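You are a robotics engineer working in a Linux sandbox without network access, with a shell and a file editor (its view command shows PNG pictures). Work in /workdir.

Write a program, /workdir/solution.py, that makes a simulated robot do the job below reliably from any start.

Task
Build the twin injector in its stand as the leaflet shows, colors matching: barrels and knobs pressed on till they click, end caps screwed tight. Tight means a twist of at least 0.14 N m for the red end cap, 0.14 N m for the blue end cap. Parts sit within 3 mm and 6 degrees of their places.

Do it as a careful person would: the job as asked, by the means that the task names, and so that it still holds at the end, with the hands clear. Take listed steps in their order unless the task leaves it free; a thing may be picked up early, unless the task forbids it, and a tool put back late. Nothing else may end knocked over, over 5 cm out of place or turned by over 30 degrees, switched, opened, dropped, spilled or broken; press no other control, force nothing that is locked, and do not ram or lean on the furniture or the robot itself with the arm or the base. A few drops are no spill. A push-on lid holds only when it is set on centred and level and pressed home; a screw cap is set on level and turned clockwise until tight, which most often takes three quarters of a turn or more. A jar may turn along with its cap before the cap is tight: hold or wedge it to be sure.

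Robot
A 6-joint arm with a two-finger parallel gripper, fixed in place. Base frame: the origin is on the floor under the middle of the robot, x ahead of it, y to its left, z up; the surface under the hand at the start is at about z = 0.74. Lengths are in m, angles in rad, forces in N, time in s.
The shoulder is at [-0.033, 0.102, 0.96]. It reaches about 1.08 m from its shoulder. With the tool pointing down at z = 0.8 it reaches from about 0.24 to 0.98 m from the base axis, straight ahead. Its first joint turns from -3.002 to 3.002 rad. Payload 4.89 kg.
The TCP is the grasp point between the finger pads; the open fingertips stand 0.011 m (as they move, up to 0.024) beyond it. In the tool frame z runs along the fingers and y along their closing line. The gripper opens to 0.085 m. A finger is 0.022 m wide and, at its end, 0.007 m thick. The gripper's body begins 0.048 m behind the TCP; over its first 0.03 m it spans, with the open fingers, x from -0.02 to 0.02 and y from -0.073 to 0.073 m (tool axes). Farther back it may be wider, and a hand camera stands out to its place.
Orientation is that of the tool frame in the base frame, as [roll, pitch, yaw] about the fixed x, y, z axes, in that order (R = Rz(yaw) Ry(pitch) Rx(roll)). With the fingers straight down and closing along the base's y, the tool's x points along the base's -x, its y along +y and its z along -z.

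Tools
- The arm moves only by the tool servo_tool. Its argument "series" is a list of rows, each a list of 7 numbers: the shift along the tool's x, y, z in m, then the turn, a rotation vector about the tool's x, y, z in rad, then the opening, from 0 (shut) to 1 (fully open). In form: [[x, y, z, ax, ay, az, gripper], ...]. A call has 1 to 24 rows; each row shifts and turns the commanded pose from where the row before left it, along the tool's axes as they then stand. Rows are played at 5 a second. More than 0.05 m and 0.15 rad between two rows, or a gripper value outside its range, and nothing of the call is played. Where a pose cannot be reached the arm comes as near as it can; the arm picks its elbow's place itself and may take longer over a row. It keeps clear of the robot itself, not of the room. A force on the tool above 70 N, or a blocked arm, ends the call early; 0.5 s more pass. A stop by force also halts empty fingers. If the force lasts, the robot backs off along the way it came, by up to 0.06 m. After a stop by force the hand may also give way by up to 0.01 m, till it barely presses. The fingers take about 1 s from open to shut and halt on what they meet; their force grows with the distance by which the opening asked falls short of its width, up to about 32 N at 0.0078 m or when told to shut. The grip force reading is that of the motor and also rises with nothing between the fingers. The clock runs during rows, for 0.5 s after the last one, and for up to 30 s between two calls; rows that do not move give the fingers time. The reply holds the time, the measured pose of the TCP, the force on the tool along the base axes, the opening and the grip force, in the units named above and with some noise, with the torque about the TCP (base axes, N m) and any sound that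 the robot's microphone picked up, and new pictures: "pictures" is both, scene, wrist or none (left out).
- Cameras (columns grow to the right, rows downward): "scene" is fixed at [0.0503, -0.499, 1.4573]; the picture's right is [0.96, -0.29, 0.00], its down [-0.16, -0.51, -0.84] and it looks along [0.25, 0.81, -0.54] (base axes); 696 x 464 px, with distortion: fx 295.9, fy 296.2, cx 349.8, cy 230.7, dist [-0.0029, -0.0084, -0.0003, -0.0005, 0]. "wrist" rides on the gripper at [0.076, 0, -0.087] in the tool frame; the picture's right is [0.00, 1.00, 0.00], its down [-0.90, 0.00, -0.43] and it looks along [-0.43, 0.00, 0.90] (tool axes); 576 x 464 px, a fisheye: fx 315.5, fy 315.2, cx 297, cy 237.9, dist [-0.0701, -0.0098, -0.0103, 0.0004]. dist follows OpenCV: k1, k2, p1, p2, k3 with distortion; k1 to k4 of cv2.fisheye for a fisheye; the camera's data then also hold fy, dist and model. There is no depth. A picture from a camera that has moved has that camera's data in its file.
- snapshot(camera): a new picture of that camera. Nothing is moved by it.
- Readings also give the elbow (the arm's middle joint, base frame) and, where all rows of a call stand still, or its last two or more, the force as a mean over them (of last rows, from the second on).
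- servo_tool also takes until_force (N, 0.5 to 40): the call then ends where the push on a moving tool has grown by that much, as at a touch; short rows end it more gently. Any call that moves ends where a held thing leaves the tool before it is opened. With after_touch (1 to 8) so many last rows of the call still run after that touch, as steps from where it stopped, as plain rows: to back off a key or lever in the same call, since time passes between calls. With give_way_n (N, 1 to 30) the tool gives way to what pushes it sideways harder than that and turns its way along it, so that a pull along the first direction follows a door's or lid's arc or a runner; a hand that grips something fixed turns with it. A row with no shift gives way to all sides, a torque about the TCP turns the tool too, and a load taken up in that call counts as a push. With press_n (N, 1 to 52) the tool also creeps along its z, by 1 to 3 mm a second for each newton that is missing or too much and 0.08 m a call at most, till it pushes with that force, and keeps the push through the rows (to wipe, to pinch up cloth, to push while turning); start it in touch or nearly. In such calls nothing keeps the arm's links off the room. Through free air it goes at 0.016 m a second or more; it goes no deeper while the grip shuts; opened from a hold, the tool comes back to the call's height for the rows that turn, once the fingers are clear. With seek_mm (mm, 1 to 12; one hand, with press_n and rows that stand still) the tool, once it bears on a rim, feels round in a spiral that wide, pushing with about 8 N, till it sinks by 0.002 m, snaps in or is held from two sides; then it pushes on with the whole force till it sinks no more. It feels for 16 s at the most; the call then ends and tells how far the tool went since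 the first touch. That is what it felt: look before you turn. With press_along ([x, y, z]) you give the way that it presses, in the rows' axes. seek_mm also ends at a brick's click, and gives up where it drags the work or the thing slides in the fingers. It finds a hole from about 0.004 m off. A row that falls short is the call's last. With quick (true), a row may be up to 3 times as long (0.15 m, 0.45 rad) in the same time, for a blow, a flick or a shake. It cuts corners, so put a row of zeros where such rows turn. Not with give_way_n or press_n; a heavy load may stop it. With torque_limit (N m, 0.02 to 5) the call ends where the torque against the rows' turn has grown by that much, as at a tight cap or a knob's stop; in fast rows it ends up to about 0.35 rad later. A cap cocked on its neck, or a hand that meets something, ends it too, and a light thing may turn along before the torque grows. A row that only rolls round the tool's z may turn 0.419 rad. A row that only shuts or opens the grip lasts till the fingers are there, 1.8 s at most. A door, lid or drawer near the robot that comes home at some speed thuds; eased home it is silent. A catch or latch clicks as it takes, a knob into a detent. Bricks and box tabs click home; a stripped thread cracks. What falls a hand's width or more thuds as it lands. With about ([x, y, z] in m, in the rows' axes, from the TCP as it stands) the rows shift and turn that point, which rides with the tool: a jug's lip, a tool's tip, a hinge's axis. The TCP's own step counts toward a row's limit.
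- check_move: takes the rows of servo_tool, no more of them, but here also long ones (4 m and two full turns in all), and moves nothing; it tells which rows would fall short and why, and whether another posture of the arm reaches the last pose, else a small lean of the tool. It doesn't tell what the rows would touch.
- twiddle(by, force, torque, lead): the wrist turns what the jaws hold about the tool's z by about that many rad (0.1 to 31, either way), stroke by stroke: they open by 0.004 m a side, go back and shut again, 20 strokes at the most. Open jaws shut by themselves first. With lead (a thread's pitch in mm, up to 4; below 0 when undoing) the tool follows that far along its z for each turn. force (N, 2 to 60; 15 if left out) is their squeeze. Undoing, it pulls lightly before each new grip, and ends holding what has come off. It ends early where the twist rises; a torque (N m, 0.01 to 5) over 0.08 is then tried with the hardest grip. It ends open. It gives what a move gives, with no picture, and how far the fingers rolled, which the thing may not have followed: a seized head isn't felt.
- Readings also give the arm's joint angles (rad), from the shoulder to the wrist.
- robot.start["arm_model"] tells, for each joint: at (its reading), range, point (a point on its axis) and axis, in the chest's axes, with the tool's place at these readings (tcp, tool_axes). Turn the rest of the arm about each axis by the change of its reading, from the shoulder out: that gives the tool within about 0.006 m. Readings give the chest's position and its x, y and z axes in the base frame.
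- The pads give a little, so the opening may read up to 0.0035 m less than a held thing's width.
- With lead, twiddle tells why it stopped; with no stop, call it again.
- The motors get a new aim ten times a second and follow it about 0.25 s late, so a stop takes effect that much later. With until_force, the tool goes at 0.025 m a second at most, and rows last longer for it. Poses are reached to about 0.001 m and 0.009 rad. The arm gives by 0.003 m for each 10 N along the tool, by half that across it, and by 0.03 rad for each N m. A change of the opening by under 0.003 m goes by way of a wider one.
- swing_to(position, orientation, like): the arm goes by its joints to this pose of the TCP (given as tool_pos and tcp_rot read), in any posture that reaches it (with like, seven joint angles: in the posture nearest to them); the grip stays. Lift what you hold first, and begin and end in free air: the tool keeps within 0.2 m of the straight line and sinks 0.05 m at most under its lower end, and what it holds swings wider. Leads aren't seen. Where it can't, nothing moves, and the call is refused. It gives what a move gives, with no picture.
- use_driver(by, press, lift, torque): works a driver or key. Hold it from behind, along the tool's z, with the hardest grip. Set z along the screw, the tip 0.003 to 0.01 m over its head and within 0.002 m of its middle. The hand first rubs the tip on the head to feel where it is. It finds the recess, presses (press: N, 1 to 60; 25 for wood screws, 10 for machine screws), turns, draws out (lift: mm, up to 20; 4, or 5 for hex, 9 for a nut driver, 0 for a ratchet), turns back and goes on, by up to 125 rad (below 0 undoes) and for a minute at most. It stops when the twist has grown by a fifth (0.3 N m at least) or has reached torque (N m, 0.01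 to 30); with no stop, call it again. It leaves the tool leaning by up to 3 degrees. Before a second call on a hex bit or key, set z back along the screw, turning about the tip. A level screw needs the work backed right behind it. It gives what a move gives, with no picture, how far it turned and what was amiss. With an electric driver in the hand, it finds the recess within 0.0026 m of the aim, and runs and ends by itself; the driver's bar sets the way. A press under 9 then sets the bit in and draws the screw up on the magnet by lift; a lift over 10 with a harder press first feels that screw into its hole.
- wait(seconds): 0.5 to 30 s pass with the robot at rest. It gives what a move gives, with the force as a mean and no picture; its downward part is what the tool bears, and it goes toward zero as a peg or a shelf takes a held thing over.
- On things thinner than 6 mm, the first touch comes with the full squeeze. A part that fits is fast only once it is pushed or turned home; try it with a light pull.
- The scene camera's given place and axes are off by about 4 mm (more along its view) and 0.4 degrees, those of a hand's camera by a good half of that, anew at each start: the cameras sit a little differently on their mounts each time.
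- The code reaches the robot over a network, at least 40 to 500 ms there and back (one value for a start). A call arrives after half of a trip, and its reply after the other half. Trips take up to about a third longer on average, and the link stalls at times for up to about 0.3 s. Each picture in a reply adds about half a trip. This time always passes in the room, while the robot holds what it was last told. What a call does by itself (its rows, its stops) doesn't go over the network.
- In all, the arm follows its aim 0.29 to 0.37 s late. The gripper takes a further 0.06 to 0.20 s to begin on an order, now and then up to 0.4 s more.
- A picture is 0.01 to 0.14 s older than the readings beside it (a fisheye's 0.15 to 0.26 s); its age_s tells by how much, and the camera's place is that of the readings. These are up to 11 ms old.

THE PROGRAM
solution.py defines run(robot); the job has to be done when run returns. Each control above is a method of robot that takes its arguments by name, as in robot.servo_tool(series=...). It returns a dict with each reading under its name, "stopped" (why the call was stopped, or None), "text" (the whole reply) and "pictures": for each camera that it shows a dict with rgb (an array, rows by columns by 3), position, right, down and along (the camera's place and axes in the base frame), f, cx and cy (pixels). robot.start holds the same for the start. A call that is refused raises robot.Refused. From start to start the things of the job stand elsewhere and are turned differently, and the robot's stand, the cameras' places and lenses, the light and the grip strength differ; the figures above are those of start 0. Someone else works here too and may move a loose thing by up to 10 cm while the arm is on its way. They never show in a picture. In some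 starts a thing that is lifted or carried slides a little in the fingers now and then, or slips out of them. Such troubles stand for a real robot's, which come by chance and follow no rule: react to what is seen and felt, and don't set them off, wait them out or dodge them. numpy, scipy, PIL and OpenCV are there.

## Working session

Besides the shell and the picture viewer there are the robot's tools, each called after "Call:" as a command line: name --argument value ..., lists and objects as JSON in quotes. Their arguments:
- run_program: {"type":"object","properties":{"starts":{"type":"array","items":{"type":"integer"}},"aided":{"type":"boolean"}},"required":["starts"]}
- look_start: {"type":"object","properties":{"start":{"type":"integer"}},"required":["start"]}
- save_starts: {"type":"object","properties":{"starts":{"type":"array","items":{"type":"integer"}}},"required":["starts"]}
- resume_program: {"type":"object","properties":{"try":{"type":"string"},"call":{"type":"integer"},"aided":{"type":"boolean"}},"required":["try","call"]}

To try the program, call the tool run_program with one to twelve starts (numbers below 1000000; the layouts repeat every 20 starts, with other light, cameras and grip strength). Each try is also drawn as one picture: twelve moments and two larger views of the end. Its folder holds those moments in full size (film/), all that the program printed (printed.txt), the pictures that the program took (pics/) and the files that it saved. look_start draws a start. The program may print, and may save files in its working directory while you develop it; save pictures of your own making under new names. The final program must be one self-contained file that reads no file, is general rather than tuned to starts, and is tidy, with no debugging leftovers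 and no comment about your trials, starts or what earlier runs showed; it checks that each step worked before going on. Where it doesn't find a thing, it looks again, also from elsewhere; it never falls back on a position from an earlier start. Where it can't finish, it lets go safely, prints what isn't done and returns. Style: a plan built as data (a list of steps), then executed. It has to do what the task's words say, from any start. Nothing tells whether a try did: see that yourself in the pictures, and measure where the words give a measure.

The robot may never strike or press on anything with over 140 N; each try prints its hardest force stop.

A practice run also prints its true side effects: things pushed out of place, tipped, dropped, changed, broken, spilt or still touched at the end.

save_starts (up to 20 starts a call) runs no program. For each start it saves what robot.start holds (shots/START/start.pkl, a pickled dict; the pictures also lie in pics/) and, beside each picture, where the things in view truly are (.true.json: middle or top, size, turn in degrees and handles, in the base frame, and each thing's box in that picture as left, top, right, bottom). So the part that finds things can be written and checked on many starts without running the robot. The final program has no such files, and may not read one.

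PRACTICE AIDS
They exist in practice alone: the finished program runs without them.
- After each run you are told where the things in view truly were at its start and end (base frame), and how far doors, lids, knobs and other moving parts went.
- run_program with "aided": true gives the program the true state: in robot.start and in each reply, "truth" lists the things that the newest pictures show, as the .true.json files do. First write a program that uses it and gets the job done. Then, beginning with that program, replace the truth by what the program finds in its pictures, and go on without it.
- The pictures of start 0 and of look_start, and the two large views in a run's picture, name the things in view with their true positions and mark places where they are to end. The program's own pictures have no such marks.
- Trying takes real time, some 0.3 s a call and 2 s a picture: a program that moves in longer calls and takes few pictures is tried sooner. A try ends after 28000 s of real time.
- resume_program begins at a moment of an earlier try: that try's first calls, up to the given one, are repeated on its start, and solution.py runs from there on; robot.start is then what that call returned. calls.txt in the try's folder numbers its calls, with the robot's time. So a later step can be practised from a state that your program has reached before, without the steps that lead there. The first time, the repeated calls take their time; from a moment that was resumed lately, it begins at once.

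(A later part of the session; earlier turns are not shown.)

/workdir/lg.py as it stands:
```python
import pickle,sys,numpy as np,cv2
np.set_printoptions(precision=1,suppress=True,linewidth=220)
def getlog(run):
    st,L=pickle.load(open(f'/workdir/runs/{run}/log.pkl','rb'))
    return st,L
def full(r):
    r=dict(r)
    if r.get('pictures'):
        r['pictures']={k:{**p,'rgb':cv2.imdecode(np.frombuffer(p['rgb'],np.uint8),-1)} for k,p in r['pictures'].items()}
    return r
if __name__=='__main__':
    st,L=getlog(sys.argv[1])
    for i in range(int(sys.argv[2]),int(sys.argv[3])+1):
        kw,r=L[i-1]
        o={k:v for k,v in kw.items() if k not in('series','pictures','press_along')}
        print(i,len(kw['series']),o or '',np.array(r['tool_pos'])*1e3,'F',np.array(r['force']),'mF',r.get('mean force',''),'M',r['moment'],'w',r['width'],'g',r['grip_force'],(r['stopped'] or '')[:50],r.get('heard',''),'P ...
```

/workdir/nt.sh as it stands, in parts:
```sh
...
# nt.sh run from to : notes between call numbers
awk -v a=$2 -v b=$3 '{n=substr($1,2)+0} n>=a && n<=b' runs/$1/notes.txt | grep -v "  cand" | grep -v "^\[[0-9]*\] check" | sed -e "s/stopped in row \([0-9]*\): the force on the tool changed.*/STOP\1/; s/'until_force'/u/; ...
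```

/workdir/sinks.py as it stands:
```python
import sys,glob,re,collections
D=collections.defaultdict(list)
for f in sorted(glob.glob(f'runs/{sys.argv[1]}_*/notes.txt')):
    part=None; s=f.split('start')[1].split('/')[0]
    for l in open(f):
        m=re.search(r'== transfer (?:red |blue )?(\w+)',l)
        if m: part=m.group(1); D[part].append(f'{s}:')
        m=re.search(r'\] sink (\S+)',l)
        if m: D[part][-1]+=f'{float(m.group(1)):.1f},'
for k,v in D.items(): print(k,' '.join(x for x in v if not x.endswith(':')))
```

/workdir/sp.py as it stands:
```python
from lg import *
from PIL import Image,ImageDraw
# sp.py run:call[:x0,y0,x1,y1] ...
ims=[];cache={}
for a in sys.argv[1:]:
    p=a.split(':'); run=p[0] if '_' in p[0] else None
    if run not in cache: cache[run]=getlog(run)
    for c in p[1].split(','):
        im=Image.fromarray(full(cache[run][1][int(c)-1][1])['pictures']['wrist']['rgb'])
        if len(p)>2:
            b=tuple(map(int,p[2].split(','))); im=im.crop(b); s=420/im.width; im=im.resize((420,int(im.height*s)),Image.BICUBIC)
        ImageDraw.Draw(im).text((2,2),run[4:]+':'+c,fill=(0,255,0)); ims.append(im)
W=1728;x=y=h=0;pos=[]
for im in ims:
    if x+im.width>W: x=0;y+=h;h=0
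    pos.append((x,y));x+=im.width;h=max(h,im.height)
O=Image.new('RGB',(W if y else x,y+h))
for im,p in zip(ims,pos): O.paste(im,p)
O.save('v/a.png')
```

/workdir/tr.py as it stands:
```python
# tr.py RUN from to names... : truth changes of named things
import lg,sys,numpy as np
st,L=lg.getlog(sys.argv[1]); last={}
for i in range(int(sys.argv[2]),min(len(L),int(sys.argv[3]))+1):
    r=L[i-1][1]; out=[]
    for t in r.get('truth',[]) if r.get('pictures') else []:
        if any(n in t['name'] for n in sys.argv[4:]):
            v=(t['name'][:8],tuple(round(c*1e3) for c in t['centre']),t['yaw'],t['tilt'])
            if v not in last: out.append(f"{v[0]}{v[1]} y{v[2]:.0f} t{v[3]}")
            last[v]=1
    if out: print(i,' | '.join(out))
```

```bash
cd /workdir; for s in 7 13 0 17 9; do echo "--- $s"; awk '/== transfer block/{p=1} /== transfer red barrel/{p=0} p' runs/020_start$s/notes.txt | grep -v "cand\|check\|found" | sed -e "s/stopped in row \([0-9]*\): the force on the tool changed.*/STOP\1/; s/'until_force'/u/; s/'press_n'/p/; s/      call//" | cut -c1-150;  python3 tr.py 020_start$s 20 50 block stand; done
```

```text
--- 7
[17] == transfer block final (0, 0, 34) h0.4 c1.1 from [359.7 459.6 789.8] t179.5 y-45.0 to [603.1 392.6 808.6] t180.0 y-140.6 59 59
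[19] target block s0.99 n355 d[-0. -0.  0.] r[ 0.  -0.   0.6]
[20] target block s0.87 n532 d[ 0.  -0.2  0. ] r[ 0.  -0.  -0.6]
[22] 13 {u: 6} [358.6 459.6 790.2] F [-0.2  0.7 -1. ] Mz -0.01 w 0.0593   
[29] target block s0.77 n451 d[-0.6 -0.1  0. ] r[ 0.  -0.   0.5]
[31] load block s0.73/0.77 n456 d[-0.9  0.4 -0.1] r[-0.  0. -0.]
[31] stand s0.77 n397 d[0.  0.2 0. ] r[ 0.  -0.  -4.4] [603.2 392.8 740. ] t0.0 y-140.8
[35] 5 {u: 4} [601.6 392.3 817.5] F [-0.1  0.4 -4. ] Mz 0.03 w 0.0439 STOP4
[36] 8 {p: 5.0} [601.9 392.2 817.2] F [ 1.3  0.4 -0.6] Mz -0.12 w 0.0439   
[37] 3 {u: 4} [601.7 391.8 816.4] F [ 0.5 -2.  -4.9] Mz -0.12 w 0.0439 STOP3
[38] 8 {p: 5.0} [602.  392.1 815.5] F [ 2.6 -3.1  2.3] Mz 0.02 w 0.0439   
[39] 3 {u: 4} [602.1 392.2 814.9] F [ 0.7 -1.8 -4.1] Mz -0.11 w 0.0439 STOP3
[40] 8 {p: 5.0} [602.6 392.  813. ] F [ 1.7 -3.   1. ] Mz 0.08 w 0.0439   
[41] 2 {u: 4} [602.5 391.9 812.3] F [ 2.8 -3.  -5.3] Mz 0.17 w 0.0439 STOP2
[42] 8 {p: 5.0} [602.2 391.9 812. ] F [ 6.2 -3.5 -0.6] Mz 0.24 w 0.0439   
[43] 2 {u: 4} [602.2 391.9 812.1] F [ 2.9 -2.3 -3.4] Mz 0.03 w 0.0439 STOP2
[44] 8 {p: 5.0} [602.2 391.9 812.1] F [ 1.4 -3.1  0.6] Mz 0.01 w 0.0439   
[44] sink 5.23
[46] stand s0.88 n457 d[-0.   0.1  0. ] r[-0.   0.   5.1] [603.2 392.8 740. ] t0.0 y-140.5
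[46] built block s0.43 n518 d[0.1 0.1 2.4] r[-0.5  0.4 15. ]
[50] built red barrel s0.79 n14 d[-0.   0.  -0.2] r[-0.  0.  0.]
20 injector(604, 393, 766) y-141 t0 | blending(361, 460, 766) y-45 t0
29 blending(360, 459, 766) y-45 t0
31 blending(703, 348, 823) y-141 t0
46 blending(602, 391, 790) y-141 t6
--- 13
[13] == transfer block final (14, 0, 34) h0.4 c0.9 from [ 415.2 -105.3  780.6] t180.0 y-177.2 to [ 663.1 -256.9  800.6] t180.0 y-120.0 59 59
[15] target block s0.97 n371 d[-0.4  0.1  0. ] r[-0.  0.  0.]
[16] target block s0.85 n546 d[-0.1  0.3  0. ] r[-0.  -0.  -1.1]
[18] 15 {u: 6} [ 412.9 -104.9  782.7] F [0.8 0.1 0.2] Mz -0.03 w 0.059   
[22] target block s0.57 n289 d[-0.1  0.7  0. ] r[ 0.  0. -3.]
[24] load block s0.72/0.57 n287 d[-0.7  0.8  0.2] r[-0.   0.  -0.1]
[24] stand s0.84 n381 d[-0.5  0.3  0. ] r[-0.   0.   3.1] [ 669.6 -244.5  740. ] t0.0 y-119.8
[32] 5 {u: 4} [ 663.1 -256.2  812.1] F [-0.1 -0.5 -3.5] Mz -0.03 w 0.044 STOP4
[33] 8 {p: 5.0} [ 662.9 -257.1  810.7] F [ 0.5 -2.7  0.6] Mz 0.0 w 0.044   
[34] 3 {u: 4} [ 663.  -257.   803.8] F [ 0.9  0.  -2.5] Mz -0.07 w 0.044 STOP3
[35] 8 {p: 5.0} [ 663.1 -257.   803.9] F [-2.6 -4.4  1.3] Mz -0.01 w 0.044   
[36] 1 {u: 4} [ 663.1 -257.1  803.8] F [-1.4 -0.5 -2.4] Mz 0.01 w 0.044 STOP1
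[37] 8 {p: 5.0} [ 663.2 -256.9  803.9] F [-3.4 -3.8  1.8] Mz 0.01 w 0.044   
[37] sink 3.47
[39] stand s0.90 n433 d[ 0.3 -0.5  0. ] r[-0.   0.  -4.4] [ 669.9 -245.   740. ] t0.0 y-120.0
[39] built block s0.91 n511 d[-0.7  0.1 -0.3] r[-0.7  0.   0.9]
22 injector(670, -245, 766) y-120 t0 | blending(429, -105, 764) y-178 t0
24 blending(599, -173, 825) y-120 t0
39 blending(670, -246, 784) y-120 t0
--- 0
[18] == transfer block final (0, 0, 34) h0.4 c1.1 from [231.5 335.5 787.9] t159.0 y-171.4 to [617.5 187.  808.6] t180.0 y141.6 59 59
[21] target block s0.81 n447 d[-0.   0.3  0. ] r[ 0.  0. -0.]
[22] target block s0.92 n494 d[-0.1 -0.1  0. ] r[-0.  -0.   3.3]
[24] 18 {u: 6} [235.9 336.7 789.7] F [ 0.7 -1.7 -0.4] Mz -0.01 w 0.0592   
[27] target block s0.60 n483 d[-0.1  0.4  0. ] r[ 0.   0.  -7.3]
[29] load block s0.82/0.60 n486 d[ 0.3 -0.2 -0.7] r[0. 0. 0.]
[29] stand s0.69 n409 d[0.7 0.1 0. ] r[ 0.  -0.  -3.7] [618.2 187.1 740. ] t0.0 y141.4
[33] 5 {u: 4} [619.5 186.6 819.9] F [ 1.1  1.  -3.9] Mz 0.01 w 0.044 STOP4
[34] 8 {p: 5.0} [619.2 186.5 817.9] F [-0.5  0.4  1.8] Mz 0.02 w 0.044   
[35] 3 {u: 4} [619.2 186.5 814.8] F [ 0.4  0.5 -2. ] Mz 0.01 w 0.044 STOP3
[36] 8 {p: 5.0} [619.1 186.7 814.7] F [-6.  -2.4  2.5] Mz 0.02 w 0.044   
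[38] 2 {u: 4} [619.1 186.7 814.7] F [ 0.   0.3 -2.5] Mz 0.01 w 0.044 STOP2
[39] 8 {p: 5.0} [619.1 186.7 814.7] F [-2.1 -3.   0. ] Mz 0.08 w 0.044   
[39] sink 6.57
[41] load block s0.26/0.60 n488 d[-0.   0.  -0.2] r[-0. -0. -0.]
[41] slid block s0.84 n477 d[ 2.3 -1.6 -1. ] r[-52.1 -65.3  -0.2]
[41] stand s0.75 n389 d[-0.4 -0.1  0. ] r[-0.   0.  -2.3] [617.8 187.  740. ] t0.0 y141.2
[42] load block s0.82/0.84 n474 d[-0.  -0.1  0.1] r[-0. -0. -0.]
[42] stand s0.68 n377 d[ 0.2 -0.   0. ] r[ 0.  -0.   5.3] [618. 187. 740.] t0.0 y141.5
[46] 5 {u: 4} [619.1 187.  811.3] F [-0.7 -1.7 -3.3] Mz -0.03 w 0.044   
[47] 8 {p: 5.0} [618.8 186.7 808.9] F [ 1.  -0.2  0.6] Mz -0.04 w 0.044   
[47] sink -0.28
[49] stand s0.84 n418 d[-0.4 -0.1  0. ] r[ 0.   0.  -1.3] [617.6 186.9 740. ] t0.0 y141.5
[49] built block s0.94 n487 d[ 0.1  0.5 -0.4] r[-0.2  0.1 -1.3]
21 injector(618, 187, 766) y142 t0 | blending(241, 337, 765) y-171 t21
29 blending(575, 83, 826) y142 t1
41 blending(578, 86, 824) y141 t5
42 blending(577, 85, 825) y141 t1
49 blending(618, 188, 784) y141 t0
--- 17
[13] == transfer block final (0, 0, 34) h0.0 c0.0 from [530.8 366.7 780.6] t180.0 y-170.8 to [620.7 -51.5 800.6] t180.0 y134.2 59 59
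[15] target block s0.98 n374 d[-0.1 -0.1  0. ] r[-0.   0.  -0.3]
[16] target block s0.90 n566 d[0.2 0.2 0. ] r[-0.   0.   0.2]
[18] 15 {u: 6} [531.7 366.7 784.7] F [-0.8  0.7 -0.3] Mz 0.02 w 0.0593   
[25] target block s0.80 n469 d[-0.1  0.8  0. ] r[ 0.  -0.   0.3]
[28] load block s0.65/0.80 n461 d[ 0.7 -0.   0. ] r[ 0.  0. -0.]
[28] stand s0.85 n409 d[ 0.7 -0.4  0. ] r[-0.  -0.  -4.2] [621.4 -51.9 740. ] t0.0 y133.9
[32] 5 {u: 4} [622.7 -51.1 813.3] F [ 0.6  0.  -1.6] Mz 0.02 w 0.0443 STOP4
[33] 8 {p: 5.0} [622.4 -50.8 813.2] F [-1.2 -0.6  2.2] Mz -0.07 w 0.0443   
[34] 3 {u: 4} [622.2 -50.8 813.1] F [-1.4 -1.1 -1.7] Mz -0.04 w 0.0443 STOP2
[35] 8 {p: 5.0} [622.3 -50.9 813.1] F [-3.2 -1.8  1.6] Mz -0.01 w 0.0443   
[35] sink 11.5
[37] load block s0.66/0.80 n474 d[ 0.5  0.2 -0.4] r[ 0.  0. -0.]
[37] stand s0.74 n413 d[-0.5  0.2  0. ] r[ 0.   0.  -2.8] [620.9 -51.7 740. ] t0.0 y133.8
[42] 5 {u: 4} [622.4 -52.3 812.9] F [-1.   0.2 -3.2] Mz 0.0 w 0.0443 STOP4
[43] 8 {p: 5.0} [621.9 -52.3 812.4] F [-2.1  0.5  1.5] Mz 0.06 w 0.0443   
[44] 3 {u: 4} [621.5 -52.3 806.4] F [-0.6  0.2 -3.6] Mz 0.03 w 0.0443 STOP3
[45] 8 {p: 5.0} [621.8 -52.  802. ] F [-5.3  1.8 -1.4] Mz 0.17 w 0.0443   
[45] sink 0.4
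[47] stand s0.85 n448 d[ 0.1 -0.1  0. ] r[ 0.  -0.   6.9] [621.  -51.8 740. ] t0.0 y134.2
[47] built block s0.94 n535 d[ 0.8 -0.1 -0.6] r[ 1.   1.4 -2.6]
25 injector(621, -52, 766) y134 t0 | blending(531, 367, 764) y-171 t0
28 blending(579, -154, 826) y134 t0
37 blending(581, -152, 824) y134 t0
47 blending(622, -52, 784) y134 t0
--- 9
[14] == transfer block final (0, 0, 34) h0.0 c0.2 from [671.8 323.  780.6] t180.0 y135.2 to [743.   73.9 800.6] t180.0 y-70.4 59 59
[16] target block s0.91 n371 d[-0.   0.5  0. ] r[-0.   0.  -2.4]
[17] target block s0.90 n546 d[0.4 0.1 0. ] r[ 0.  0. -1.]
[19] 15 {u: 6} [672.8 322.3 782.9] F [-0.7  0.2  0.1] Mz -0.02 w 0.0592   
[23] target block s0.77 n403 d[0.3 0.3 0. ] r[ 0.  -0.  -0.6]
[26] load block s0.76/0.77 n424 d[-0.1 -0.7 -0.4] r[-0. -0. -0.]
[26] stand s0.70 n488 d[-0.2  0.4  0. ] r[-0.  -0.  -0.5] [742.8  74.4 740. ] t0.0 y109.6
[34] 5 {u: 4} [743.8  74.5 812.2] F [-0.3  0.3 -3.4] Mz 0.03 w 0.0441 STOP5
[35] 8 {p: 5.0} [743.7  74.5 812. ] F [-4.4  1.4  2.1] Mz 0.09 w 0.0441   
[37] 3 {u: 4} [743.5  74.6 811.9] F [-0.9 -1.2 -2.4] Mz 0.05 w 0.0441 STOP3
[38] 8 {p: 5.0} [743.6  74.5 811.9] F [-3.9  0.2  2.3] Mz 0.08 w 0.0441   
[38] sink 10.6
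[40] load block s0.66/0.77 n423 d[ 0.2 -0.9 -0.3] r[0. 0. 0.]
[40] stand s0.77 n490 d[-0.1 -0.2  0. ] r[ 0.  -0.  -0.3] [742.7  74.2 740. ] t0.0 y109.6
[44] 5 {u: 4} [743.2  74.3 811.6] F [-0.5  0.  -4.8] Mz 0.03 w 0.0441 STOP4
[45] 8 {p: 5.0} [743.3  74.4 809.1] F [-3.6  1.3  0.1] Mz 0.05 w 0.0441   
[46] 2 {u: 4} [743.4  74.6 802.8] F [-0.8  0.2 -4.1] Mz 0.05 w 0.0441 STOP2
[47] 8 {p: 5.0} [743.3  74.4 801. ] F [ 1.2 -1.   1.7] Mz 0.08 w 0.0441   
[47] sink -0.3
[49] stand s0.94 n472 d[-0.3 -0.1  0. ] r[ 0.  -0.   1.8] [742.5  74.1 740. ] t0.0 y109.7
[49] built block s0.88 n515 d[ 0.2 -0.1 -0.1] r[-1.  -0.2 -2.4]
23 injector(743, 75, 766) y110 t0 | blending(672, 324, 764) y-45 t0
26 blending(822, 150, 825) y110 t0
40 blending(821, 150, 824) y109 t0
49 blending(743, 74, 784) y109 t0
```

```bash
cd /workdir; python3 sinks.py 019 | head -2; python3 lg.py 020_start7 34 38 | cut -c1-170;  python3 lg.py 020_start17 31 35 | cut -c1-170; python3 lg.py 020_start9 33 36 | cut -c1-170; python3 lg.py 020_start0 32 36 | cut -c1-170; python3 lg.py 020_start13 31 35 | cut -c1-170; rm -f v/*.png; python3 sp.py 020_start7:20,31,46 020_start17:25,28,47
```

```text
block 1:5.3,-0.4, 12:0.6, 15:0.0, 17:0.4, 2:0.2, 3:0.5, 5:10.8,-0.1, 6:-0.1, 7:0.4, 9:4.6,-0.1,
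barrel 1:8.8, 1:8.9, 12:9.3, 12:18.9,15.4,13.6,14.1,14.3,14.1, 12:18.2,15.5,18.3,18.0,16.4,15.0, 12:20.0,14.0,9.2, 15:8.9, 15:6.4, 17:9.4, 17:9.2, 2:9.2, 2:6.8, 3:8.7, 3:12.3,7.3, 5:8.7, 5:9.2, 6:7.0, 6:6.5, 7:8.5, 7:7.1, 9:9.2, 9:6.6,
34 1  [602.9 392.9 826.1] F [-0.5 -0.2 -3. ] mF  M [0.01, -0.02, -0.01] w 0.0439 g 35.5    t152.4
35 5 {'until_force': 4} [601.6 392.3 817.5] F [-0.1  0.4 -4. ] mF  M [0.03, 0.0, 0.03] w 0.0439 g 35.4 stopped in row 4: the force on the tool changed by   t153.8
36 8 {'press_n': 5.0} [601.9 392.2 817.2] F [ 1.3  0.4 -0.6] mF [0.78, -0.31, 0.96] M [-0.14, 0.17, -0.12] w 0.0439 g 35.6    t156.2
37 3 {'until_force': 4} [601.7 391.8 816.4] F [ 0.5 -2.  -4.9] mF  M [-0.1, -0.02, -0.12] w 0.0439 g 35.4 stopped in row 3: the force on the tool changed by   t157.3
38 8 {'press_n': 5.0} [602.  392.1 815.5] F [ 2.6 -3.1  2.3] mF [1.77, -2.56, 1.28] M [-0.14, 0.22, 0.02] w 0.0439 g 35.2    t159.6
31 1  [622.  -52.5 819.5] F [ 0.   0.1 -2.8] mF  M [0.0, 0.02, 0.01] w 0.0443 g 33.7    t130.7
32 5 {'until_force': 4} [622.7 -51.1 813.3] F [ 0.6  0.  -1.6] mF  M [0.03, -0.01, 0.02] w 0.0443 g 33.5 stopped in row 4: the force on the tool changed by   t132.2
33 8 {'press_n': 5.0} [622.4 -50.8 813.2] F [-1.2 -0.6  2.2] mF [-0.63, -1.02, 1.35] M [0.09, -0.02, -0.07] w 0.0443 g 33.0    t134.5
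34 3 {'until_force': 4} [622.2 -50.8 813.1] F [-1.4 -1.1 -1.7] mF  M [-0.01, -0.01, -0.04] w 0.0443 g 33.7 stopped in row 2: the force on the tool changed by   t135.6
35 8 {'press_n': 5.0} [622.3 -50.9 813.1] F [-3.2 -1.8  1.6] mF [-1.72, -0.8, 1.47] M [0.01, -0.08, -0.01] w 0.0443 g 33.7    t137.9
33 1  [743.9  74.5 820. ] F [ 0.4  0.2 -3.4] mF  M [0.0, -0.01, -0.05] w 0.0441 g 26.7    t133.1
34 5 {'until_force': 4} [743.8  74.5 812.2] F [-0.3  0.3 -3.4] mF  M [0.06, 0.04, 0.03] w 0.0441 g 26.8 stopped in row 5: the force on the tool changed by   t134.7
35 8 {'press_n': 5.0} [743.7  74.5 812. ] F [-4.4  1.4  2.1] mF [-3.87, 0.84, 1.65] M [0.07, -0.03, 0.09] w 0.0441 g 27.0    t137.1
36 1  [743.8  74.5 812. ] F [-3.7  1.2  1.3] mF  M [-0.08, -0.11, -0.02] w 0.0441 g 26.9    t138.0
32 1  [618.5 186.8 827.2] F [ 0.1  1.  -3.5] mF  M [0.0, -0.04, 0.01] w 0.044 g 31.7    t158.0
33 5 {'until_force': 4} [619.5 186.6 819.9] F [ 1.1  1.  -3.9] mF  M [-0.02, -0.02, 0.01] w 0.044 g 31.2 stopped in row 4: the force on the tool changed by   t159.4
34 8 {'press_n': 5.0} [619.2 186.5 817.9] F [-0.5  0.4  1.8] mF [-0.6, -0.04, 0.77] M [-0.18, -0.25, 0.02] w 0.044 g 31.4    t161.8
35 3 {'until_force': 4} [619.2 186.5 814.8] F [ 0.4  0.5 -2. ] mF  M [-0.06, -0.04, 0.01] w 0.044 g 31.1 stopped in row 3: the force on the tool changed by   t163.2
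36 8 {'press_n': 5.0} [619.1 186.7 814.7] F [-6.  -2.4  2.5] mF [-4.6, -2.74, 1.51] M [-0.08, -0.07, 0.02] w 0.044 g 31.8    t165.6
31 1  [ 663.1 -255.9  819.7] F [-0.1 -0.5 -3.4] mF  M [-0.01, 0.02, -0.01] w 0.044 g 41.2    t128.8
32 5 {'until_force': 4} [ 663.1 -256.2  812.1] F [-0.1 -0.5 -3.5] mF  M [-0.03, 0.02, -0.03] w 0.044 g 41.2 stopped in row 4: the force on the tool changed by   t130.3
33 8 {'press_n': 5.0} [ 662.9 -257.1  810.7] F [ 0.5 -2.7  0.6] mF [-1.07, -2.11, 0.35] M [0.18, -0.18, 0.0] w 0.044 g 41.4    t132.8
34 3 {'until_force': 4} [ 663.  -257.   803.8] F [ 0.9  0.  -2.5] mF  M [-0.12, 0.03, -0.07] w 0.044 g 41.5 stopped in row 3: the force on the tool changed by   t134.4
35 8 {'press_n': 5.0} [ 663.1 -257.   803.9] F [-2.6 -4.4  1.3] mF [-2.44, -3.89, 0.93] M [0.18, -0.2, -0.01] w 0.044 g 40.5    t136.9
```

View /workdir/v/a.png

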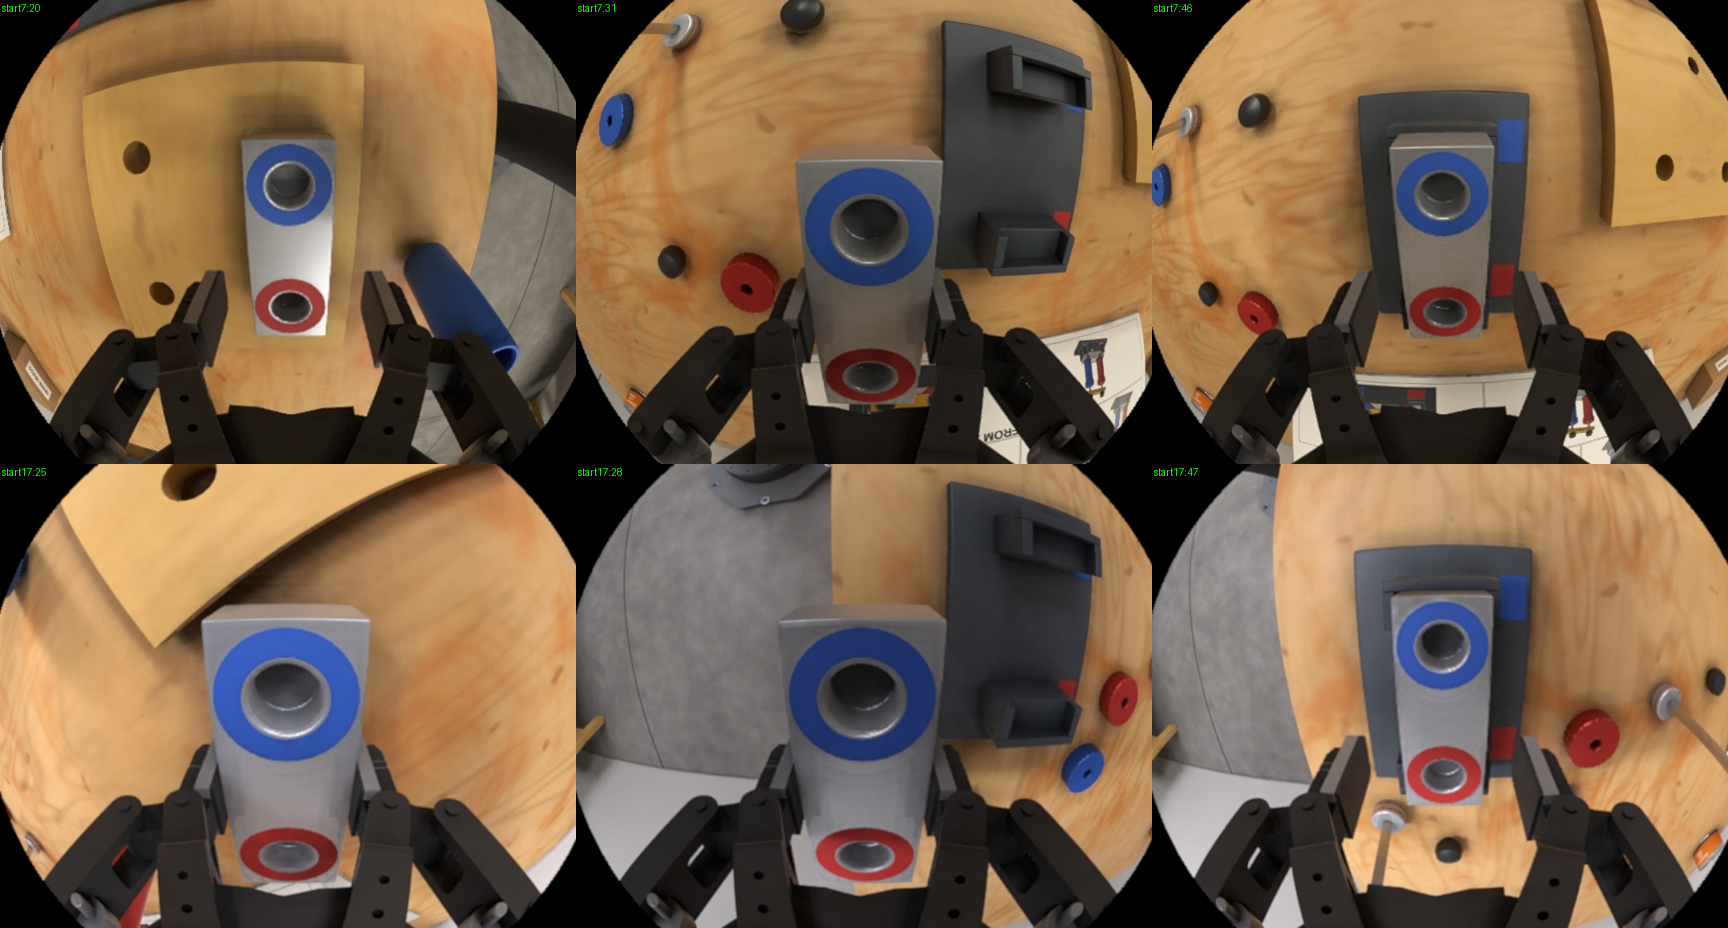

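```bash
cd /workdir; ls; wc -l src/*.py; cat src/80_job.py
```

```text
cal.pkl
cal1.py
cam.py
col1.py
data.py
dev.py
devtail.py
dump.py
ex
ex1.py
inhand.pkl
lay
lg.py
lib0.py
lib1.py
meas.py
mk.py
mkex.py
mont.py
nt.sh
pics
runs
rv.py
shots
show.py
sinks.py
solution.py
sp.py
src
src_019
src_old
start0
t1.py
t_board.py
t_cal.py
t_cand.py
t_close.py
t_det.py
t_dim.py
t_fit.py
t_hand.py
t_inhand.py
t_knob.py
t_leaf.py
t_moved.py
t_off.py
t_plan.py
t_slide.py
tr.py
v
  250 src/10_geometry.py
   68 src/20_shapes.py
   42 src/25_kinds.py
  277 src/30_vision.py
  185 src/40_search.py
  175 src/50_arm.py
  182 src/60_plan.py
  158 src/70_scene.py
  503 src/80_job.py
 1840 total


# ---------------------------------------------------------------- taking parts and setting them down

GRIPPED = np.array([1 * MM, 1 * MM, 0, 0, 0, 0.02])
SLIDING = np.array([0.15 * MM, 0.3 * MM, 1.5 * MM, 0.002, 0.015, 0.002])


@dataclass
class Load:
    """The held part: its pose in the tool frame, how well it showed when it was taken, and what it leaves in view."""
    kind: Kind
    grip: Grip
    pose: np.ndarray
    support: float = 0.0
    view: View = None
    engaged: bool = False

    @property
    def shape(self):
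        return self.kind.shape

    @property
    def width(self):
        return self.grip.width * MM

    @property
    def pinch(self):
        return np.array(self.grip.point) * MM

    @property
    def hold(self):
        return Hold(self.grip, inv(self.pose), 0.0)


def steady(shape, up):
    """The block is not left balanced on its nozzle or on an edge."""
    return shape is not BLOCK or (up[2] < 1 and abs(up[1]) in (0, 1))


def places(shape, ups, spots):
    return [pose(spot, rot(yaw * Z)) @ resting(shape, up)
            for spot in spots for up in ups for yaw in np.radians(np.arange(0, 360, 20))]


class Handler(Scene):

    def confirmed(self, thing, view, sigma, reaches):
        """A thing's fit in a close view. If that does not show it, the thing is given up as lost."""
        result = fit(thing.shape, thing.pose, [view], sigma, blockers(self.besides(thing), thing.pose), reaches)
        note("target", thing.kind.name, result, thing.pose)
        if result.support < (0.22 if thing.inspected else 0.42):
            self.lose(thing)
            raise Trouble(f"the {thing.kind.name} is not as it was seen")
        return result

    def still_there(self, transfer, view):
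        """Checks the thing and its neighbours in a view; tells whether the transfer still holds."""
        thing, before, count = transfer.thing, transfer.thing.pose, len(self.things)
        self.check([t for t in self.besides(thing) if t.shape.gap(t.pose, thing.skin) < FAR
                    or np.linalg.norm(t.middle - thing.middle) < 0.17], [view])
        if len(self.things) < count:
            raise Trouble(f"something near the {thing.kind.name} is not as it was seen")
        thing.pose = self.confirmed(thing, view, LEVEL, (10, 5, 3)).pose
        transfer.source.part = thing.pose @ inv(before) @ transfer.source.part
        moved = np.linalg.norm(apply(before, thing.shape.middle) - thing.middle)
        return moved < 5 * MM and (thing.kind.round or thing.shape.apart(before, thing.pose) < 5 * MM)

    def take(self, transfer):
        """Grips the thing, if it is where the transfer has it; tells whether it did."""
        arm, thing, hold, source = self.arm, transfer.thing, transfer.hold, transfer.source
        over = shifted(source.part @ hold.tool, source.rise * Z)
        high = self.space().lifted(over, BENCH + OVER_ALL, OPEN, None)
        for T in ([high] if high[2, 3] > over[2, 3] + 0.04 else []) + [over]:
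            if not self.still_there(transfer, self.look(T, source.opening)):
                return False
        grasp, load = source.part @ hold.tool, Load(thing.kind, hold.grip, inv(hold.tool))
        pinch = apply(load.pose, load.pinch)
        arm.move(shifted(grasp, source.rise * Z))
        touched = arm.lower(source.rise - 2 * MM, 6)
        if not touched:
            arm.centre(grasp, pinch)
            arm.grip(0, pictures="wrist")
        if touched or abs(arm.pinched - load.width) > 4 * MM:
            self.lose(thing)
            raise Trouble(f"the fingers did not get round the {thing.kind.name}")
        view = self.view()
        seen = self.confirmed(thing, view, GRIPPED, (6, 3))
        actual = inv(arm.pose) @ seen.pose @ inv(thing.pose) @ source.part
        load.pose = turned(load.pose, rotvec(actual[:3, :3] @ hold.tool[:3, :3]) * Y, pinch)
        load.pose = shifted(load.pose, (apply(actual, load.pinch) - pinch) * [1, 0, 1])
        load.support, load.view = seen.support, view.past(load)
        self.things, self.load = self.besides(thing), load
        return True

    def check_load(self, view):
        """Follows a part that has slid or turned in the fingers; tells whether it is held as before."""
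        load, held, across = self.load, view.tool @ self.load.pose, view.tool[:3, 1]
        level = unit(np.cross(across, Z))
        axes = np.stack([level, across, np.cross(level, across)], 1)

        def fit_from(drop, pitch, sigma):
            T = shifted(turned(held, pitch * across, apply(held, load.pinch)), -drop * MM * Z)
            return fit(load.shape, T, [view], sigma, reaches=(5, 3), pivot=load.pinch, axes=axes)

        unmoved = fit_from(0, 0, SLIDING.clip(max=0.3 * MM))
        note("load", load, unmoved, held)
        if unmoved.support > 0.8 * load.support:
            return True
        best = max((fit_from(drop, pitch, SLIDING) for drop in range(0, 31, 3) for pitch in (0, -0.1, 0.1, -0.25, 0.25)),
                   key=lambda other: other.support)
        note("slid", load.kind.name, best, held)
        if best.support < max(unmoved.support + 0.15, 0.7 * load.support) or load.shape.apart(best.pose, held) < 2 * MM:
            return True
        load.pose, load.support = inv(view.tool) @ best.pose, best.support
        return False

    def let_go(self, opening):
        self.arm.ease()
        self.arm.grip(opening)
        if self.load:
            self.wanted.append(self.load.kind)
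            self.load = None

    def release(self, stance):
        """Lets go of the held part and rises clear of it, for a view."""
        top = (stance.part @ inv(self.load.pose))[2, 3] + stance.rise
        self.let_go(stance.opening)
        self.arm.rise(top - self.arm.aim[2, 3], step=0.02, still=2, pictures="wrist")
        return self.view()

    def set_down(self, stance):
        """Sets the held part on the bench."""
        arm, load = self.arm, self.load
        self.check_load(self.look(shifted(stance.part @ inv(load.pose), stance.rise * Z)))
        arm.move(shifted(stance.part @ inv(load.pose), 20 * MM * Z), step=0.02, still=2)
        arm.lower(35 * MM, 3)
        arm.follow([], still=2)
        T = arm.pose @ load.pose
        thing = Thing(load.kind, shifted(T, (BENCH - load.shape.lowest(T)) * Z))
        view = self.release(stance)
        self.add(thing)
        self.check([thing], [view])

    def put_back(self):
        """Gets rid of the held part where there is room."""
        load, space = self.load, self.space()
        thing = Thing(load.kind, self.arm.pose @ load.pose)
        spots = self.free_spots(thing)
        ups = [up for up, _ in sorted(load.kind.rests, key=lambda rest: (not steady(load.shape, rest[0]), rest[1]))]
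        for up in ups + [thing.pose[2, :3]] if spots else []:
            stance = space.stance(load.shape, load.hold, places(load.shape, [up], spots))
            if stance:
                return self.set_down(stance)
        raise Trouble(f"there is no room to set the {load.kind.name} down")

    def onto_bench(self, thing):
        """A way to set a thing down where there is room, nearer to upright if it can be."""
        rests = thing.kind.rests
        now = max(rests, key=lambda rest: rest[0] @ thing.pose[2, :3])[1]
        space, spots = self.space(thing), self.free_spots(thing)
        for lifts in sorted({max(now - 1, 0), now}):
            targets = places(thing.shape, [up for up, rank in rests if rank == lifts and steady(thing.shape, up)], spots)
            transfer = targets and space.transfer(thing, targets)
            if transfer:
                return transfer
        return None

    def free_hand(self):
        """Empties the hand and takes it straight up, above what is near."""
        arm = self.arm
        with suppress(Trouble):
            arm.follow([], still=3)
        if not (self.load and arm.holding) or self.load.engaged:
            self.let_go(arm.opening or arm.pinched + 8 * MM)
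        near = [t.shape.highest(t.pose) for t in self.things if np.linalg.norm((t.middle - arm.aim[:3, 3])[:2]) < 0.12]
        arm.follow(self.space().climb(arm.aim, max(near + [BENCH + 0.05]) + 0.025, round(arm.reply["width"], 3), self.load))
        if self.load:
            self.put_back()


# ---------------------------------------------------------------- the job

@dataclass(frozen=True)
class Step:
    """A part and its place, in mm from the middle of the stand's underside.

    x: along the stand. seat: the height of the part's underside at the end. The other heights count from the seat:
    entry, where it begins to go in; within, where it is surely in; rest, where it stays till it is made fast.
    lean: how far the tool may lean there (degrees). finish: what makes the part fast, and with what push (N).
    """
    part: str
    x: float
    seat: float
    entry: float
    within: float
    rest: float = 0.0
    lean: float = 16.0
    finish: str = ""
    push: float = 0.0

    def __str__(self):
        return self.part + ("" if KINDS[self.part].count == 1 else f" on the {'red' if self.x < 0 else 'blue'} side")


PLAN = [
    Step("block", 0, seat=20, entry=16, within=6, lean=50),
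    Step("red barrel", -PITCH, seat=54, entry=14, within=11, rest=7, finish="click", push=31),
    Step("blue barrel", PITCH, seat=54, entry=14, within=11, rest=7, finish="click", push=31),
    Step("plunger", -PITCH, seat=74, entry=99, within=30, lean=24),
    Step("plunger", PITCH, seat=74, entry=99, within=30, lean=24),
    Step("red cap", -PITCH, seat=161, entry=68, within=10, rest=4.5, finish="screw", push=13),
    Step("blue cap", PITCH, seat=161, entry=68, within=10, rest=4.5, finish="screw", push=13),
    Step("yoke", 0, seat=209, entry=20, within=7, lean=31),
    Step("knob", -PITCH, seat=221, entry=8, within=4.5, lean=31, finish="click", push=13),
    Step("knob", PITCH, seat=221, entry=8, within=4.5, lean=31, finish="click", push=13)]

TIGHT = 0.14
TOLERANCE = 3 * MM
HOP = 25 * MM
NUDGES = [(0, 0), (0, 0), (1.5, 0), (-1.5, 0), (0, 1.5), (0, -1.5)]
ROLL_RANGE = 2.75
GUIDED = np.array([0.4 * MM, 0.4 * MM, 1.5 * MM, 0.002, 0.002, 0.005])


class Job(Handler):
    """step: the step at hand. fast: whether its part has been made fast."""

    def __init__(self, robot):
        super().__init__(robot)
        self.step, self.fast = PLAN[0], False

    # ------------------------------------------------------------ the stand and what is in it

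    def seat(self):
        return self.stand().pose @ pose(np.array([self.step.x, 0, self.step.seat]) * MM)

    def seats(self):
        kind = KINDS[self.step.part]
        return spun(self.seat(), 36 if kind.round else 2 if kind.shape is YOKE else 1)

    def in_line(self, T):
        """Whether a part at T stands on the step's seat or a little above it."""
        x, y, z = T[:3, 3] - self.seat()[:3, 3]
        return np.hypot(x, y) < TOLERANCE and -5 * MM < z < 22 * MM and slant(T) < 0.1

    def placed(self):
        return next((thing for thing in self.named(self.step.part) if self.in_line(thing.pose)), None)

    def find_placed(self, views):
        """Looks for the step's part on its seat or a little above it."""
        kind, stand, seat = KINDS[self.step.part], self.stand(), self.seat()
        if kind in self.wanted and not self.placed():
            fits = [fit(kind.shape, shifted(seat, height * MM * Z), views, GUIDED, [(stand.shape, stand.pose)], (5, 3))
                    for height in range(0, 22, 3)]
            best = max(fits, key=lambda f: f.support - np.linalg.norm((f.pose - seat)[:3, 3] * [60, 60, 8]))
            note("built", kind.name, best, seat)
            if best.support > 0.4 and best.count > 30 and self.in_line(best.pose):
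                self.add(Thing(kind, best.pose, inspected=True))

    def discover(self, volume, views, names, inspected=False):
        super().discover(volume, views, ("leaflet", "stand"), inspected)
        if inspected and self.named("stand"):
            self.find_placed(views)
        super().discover(volume, views, names, inspected)

    def measure_stand(self, view, hidden_by=()):
        """Corrects the stand's place from a view; tells whether it is much where it was."""
        stand = self.stand()
        before = stand.pose
        result = fit(stand.shape, before, [view], LEVEL, [*blockers(self.besides(stand), before), *hidden_by])
        note("stand", result, before)
        if result.support > 0.4:
            stand.pose = result.pose
        else:
            self.lose(stand)
            self.inspect(stand.middle)
        return result.support > 0.4 and stand.shape.apart(before, stand.pose) < 4 * MM

    # ------------------------------------------------------------ bringing a part to its place

    def choose(self):
        """The next move for the step, and whether it takes the part into the stand."""
        step, lean = self.step, np.radians(self.step.lean)
        for thing in self.seek(step.part):
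            doubtful = slant(thing.pose) > 0.1 or thing.pose[2, 3] > BENCH + 4 * MM
            if doubtful and not thing.inspected and thing in self.things:
                self.lose(thing)
                self.inspect(thing.middle)
        placed = self.placed()
        transfer = placed and self.space(placed).transfer(placed, spins(placed), most_lean=lean)
        if transfer:
            transfer.source = transfer.target
            return transfer, True
        things, top = self.seek(step.part), self.seat()[2, 3] + step.entry * MM
        for final in (True, False):
            transfers = [self.space(t).transfer(t, self.seats(), top, lean) if final else self.onto_bench(t) for t in things]
            if any(transfers):
                return min(filter(None, transfers), key=lambda transfer: transfer.cost), final
        for thing in things:
            thing.inspected = False
        raise Trouble(f"the {step.part} is not in reach")

    def beside(self, over):
        """A pose level with the one over the stand and a short clear hop from it, where the camera sees the stand."""
        load, stand, space, width = self.load, self.stand(), self.space(), round(self.load.width, 3)
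        outline = apply(over @ load.pose, load.shape.skin[::5])[:, :2]
        plate = cKDTree(stand.skin[:, :2])
        everything = cKDTree(np.concatenate([thing.skin[:, :2] for thing in self.things]))
        options = []
        for way in map(toward, np.arange(16) * np.pi / 8):
            distance = next(d for d in np.arange(0.04, 0.5, 0.01) if plate.query(outline + d * way[:2])[0].min() > 0.02)
            T = shifted(over, distance * way)
            seen = load.view.sees(apply(load.view.tool @ inv(T), stand.skin)).mean()
            crowded = soft(everything.query(outline + distance * way[:2])[0].min(), 0.02, 0)
            options.append((distance + 0.2 * np.linalg.norm((T - self.arm.aim)[:2, 3]) - 0.3 * seen + 0.1 * crowded, T))
        allowed = np.minimum(0.7 * space.gaps_along([over], width, load), 15 * MM)
        for _, T in sorted(options, key=lambda option: option[0]):
            hop = between(over, T, 0.02)
            if self.chain.solve(hop)[1].all() and (space.gaps_along(hop, width, load) >= allowed).all():
                return T
        return over

    def approach(self):
        """Carries the held part to the stand, checks both, and takes it over its place; returns the stance there."""
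        step, load = self.step, self.load
        lift = (step.entry * MM + HOP) * Z
        for _ in range(4):
            seat = self.seat()
            stance = self.space().stance(load.shape, load.hold, self.seats(), seat[2, 3] + step.entry * MM,
                                         np.radians(step.lean + 15))
            if not stance:
                break
            view = self.look(self.beside(shifted(stance.part @ inv(load.pose), lift)))
            if all([self.check_load(view), self.measure_stand(view.past(load))]):
                stance.part = self.seat() @ inv(seat) @ stance.part
                self.arm.move(shifted(stance.part @ inv(load.pose), lift))
                return stance
        raise Trouble(f"the {step.part} cannot be set in as it is held")

    def short_of_seat(self):
        return (self.arm.pose @ self.load.pose)[2, 3] - self.seat()[2, 3]

    def sink(self):
        """Lowers the held part till it goes no farther; tells whether it is then in."""
        arm, rest = self.arm, self.step.rest * MM
        arm.snapped = False
        for _ in range(6):
            before = self.short_of_seat()
            if before > rest + 3 * MM:
                arm.lower(before - rest, 4)
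            arm.press(5)
            if arm.snapped or self.short_of_seat() > before - 0.7 * MM or self.short_of_seat() < rest + 0.7 * MM:
                break
            arm.ease()
        note("sink", self.short_of_seat() * 1e3)
        return arm.snapped or -5 * MM < self.short_of_seat() < self.step.within * MM

    def insert(self, stance):
        """Sets the held part in; returns the stance at which it is held there."""
        arm, load, step = self.arm, self.load, self.step
        for nudge in NUDGES:
            if not self.in_line(arm.pose @ load.pose):
                stance = self.approach()
                arm.centre(shifted(stance.part @ inv(load.pose), np.r_[nudge, step.entry + 3] * MM), load.pose[:3, 3])
            if self.sink():
                load.engaged = True
                return stance
            arm.rise(step.entry * MM + HOP - self.short_of_seat(), step=0.01)
        raise Trouble(f"the {step.part} does not go in")

    # ------------------------------------------------------------ making it fast

    def click(self):
        """Presses the held part on, harder and harder; tells whether it clicked."""
        for force in span(9, self.step.push, (self.step.push - 9) / 4.5):
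            if not self.arm.snapped:
                self.arm.press(force)
        return self.arm.snapped

    def screw(self):
        """Turns the cap down stroke by stroke, then twists it tight while a push keeps the barrel from turning."""
        arm, step, grip, space = self.arm, self.step, self.load.grip, self.space()
        centre = self.seat()[:3, 3] + ((grip.point[2] - grip.depth + 1.5) * MM + fingertip(grip.width * MM)) * Z
        opening = (grip.width + 9) * MM
        poses = [pose(centre, hand_axes(self.chain.bearing(centre) - roll))
                 for roll in np.arange(-ROLL_RANGE, ROLL_RANGE + 0.01, 0.25)]
        q, reached = self.chain.solve(poses)
        free, count = ndimage.label([ok and space.gaps(T, angles, opening).min() > 2 * MM
                                     for T, angles, ok in zip(poses, q, reached)])
        arc = np.flatnonzero(free == np.bincount(free, free > 0).argmax())
        if not count or len(arc) < 6:
            raise Trouble(f"there is no room to turn the {step.part}")
        first, last = q[arc[[0, -1]], 5]

        def room():
            return last - arm.reply["joint angles"][-1]

        def regrip():
            arm.ease()
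            arm.grip(opening)
            back = room() - (last - first)
            rows = int(abs(back) / 0.4) + 1
            arm.follow([arm.aim @ pose(R=rot(back * i / rows * Z)) for i in range(1, rows + 1)])
            arm.centre(poses[arc[0]])
            arm.grip(0)
            if abs(arm.pinched - grip.width * MM) > 4 * MM:
                raise Trouble(f"the fingers did not get round the {step.part}")

        def twist(push):
            """The twist that the cap bears as it is turned on under a push."""
            if room() < 0.9:
                regrip()
            arm.press(push)
            twists = []
            for _ in range(4):
                arm.press(push, 4, 0.05)
                twists.append(arm.reply["moment"][2])
            note("twists", push, twists)
            return np.mean(twists[1:])

        if np.linalg.norm((arm.pose[:3, 3] - centre)[:2]) > 1.3 * MM or slant(arm.pose) < np.pi - 0.025:
            regrip()
        for _ in range(16):
            if not 0.9 < room() < last - first + 0.1:
                regrip()
            if arm.press(4, int(min(room(), 4.8) / 0.2), 0.2, torque_limit=0.10):
                for push in (step.push, step.push + 3, step.push + 7):
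                    borne = twist(push)
                    if borne > TIGHT + 0.04:
                        return True
                    if borne < 0.1:
                        break
        raise Trouble(f"the {step.part} does not get tight")

    # ------------------------------------------------------------ a step from beginning to end

    def advance(self):
        """Takes the step's part, and builds it in or sets it down so that it can be."""
        step = self.step
        transfer, final = self.choose()
        note("transfer", step.part, final, transfer)
        if not self.take(transfer):
            return
        again, self.fast = transfer.source is transfer.target, False
        if not again:
            self.arm.rise(transfer.source.rise, step=0.015)
        if not final:
            self.set_down(transfer.target)
            return
        stance = self.insert(transfer.target)
        if step.finish == "click":
            self.fast = self.click() or again
        elif step.finish == "screw":
            self.fast, stance.opening = self.screw(), min(stance.opening, self.load.width + 9 * MM)
        view = self.release(stance)
        self.measure_stand(view, [(transfer.thing.shape, self.seat())])
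        self.find_placed([view])
        if not self.placed():
            raise Trouble(f"the {step.part} is not seen in its place")

    def done(self):
        """Whether the step's part sits in its place, and fast. If so, it counts as part of the stand from now on."""
        step, part, stand = self.step, self.placed(), self.stand()
        if not part or abs(part.pose[2, 3] - self.seat()[2, 3]) > TOLERANCE or step.finish and not self.fast:
            return False
        solids = [solid.moved(np.array([step.x, 0, step.seat]) * MM) for solid in part.shape.solids]
        stand.kind = Kind("stand", Shape(*stand.shape.solids, *solids), stand.kind.rests)
        self.things = self.besides(part)
        return True

    def do(self, step):
        """Carries out a step. Where something goes wrong, it frees the hand, looks round there and tries again."""
        self.step, self.fast, mishap = step, False, None
        for _ in range(14):
            try:
                if mishap is not None:
                    self.free_hand()
                    self.inspect(mishap)
                    mishap = None
                if self.done():
                    return
                self.advance()
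            except Trouble as trouble:
                print(f"{step}: {trouble}")
                mishap = self.arm.pose[:3, 3] if mishap is None else mishap
        raise Stuck(f"the {step} could not be built in")


def run(robot):
    job, left = Job(robot), list(PLAN)
    try:
        job.survey()
        while left:
            job.do(left[0])
            left.pop(0)
    except (Stuck, Trouble, robot.Refused) as reason:
        print(f"Giving up: {reason}")
    for _ in range(3):
        with suppress(Stuck, Trouble, robot.Refused):
            job.free_hand()
            break
    print("Not done: " + ", ".join(map(str, left)) if left else "The injector is built.")
```

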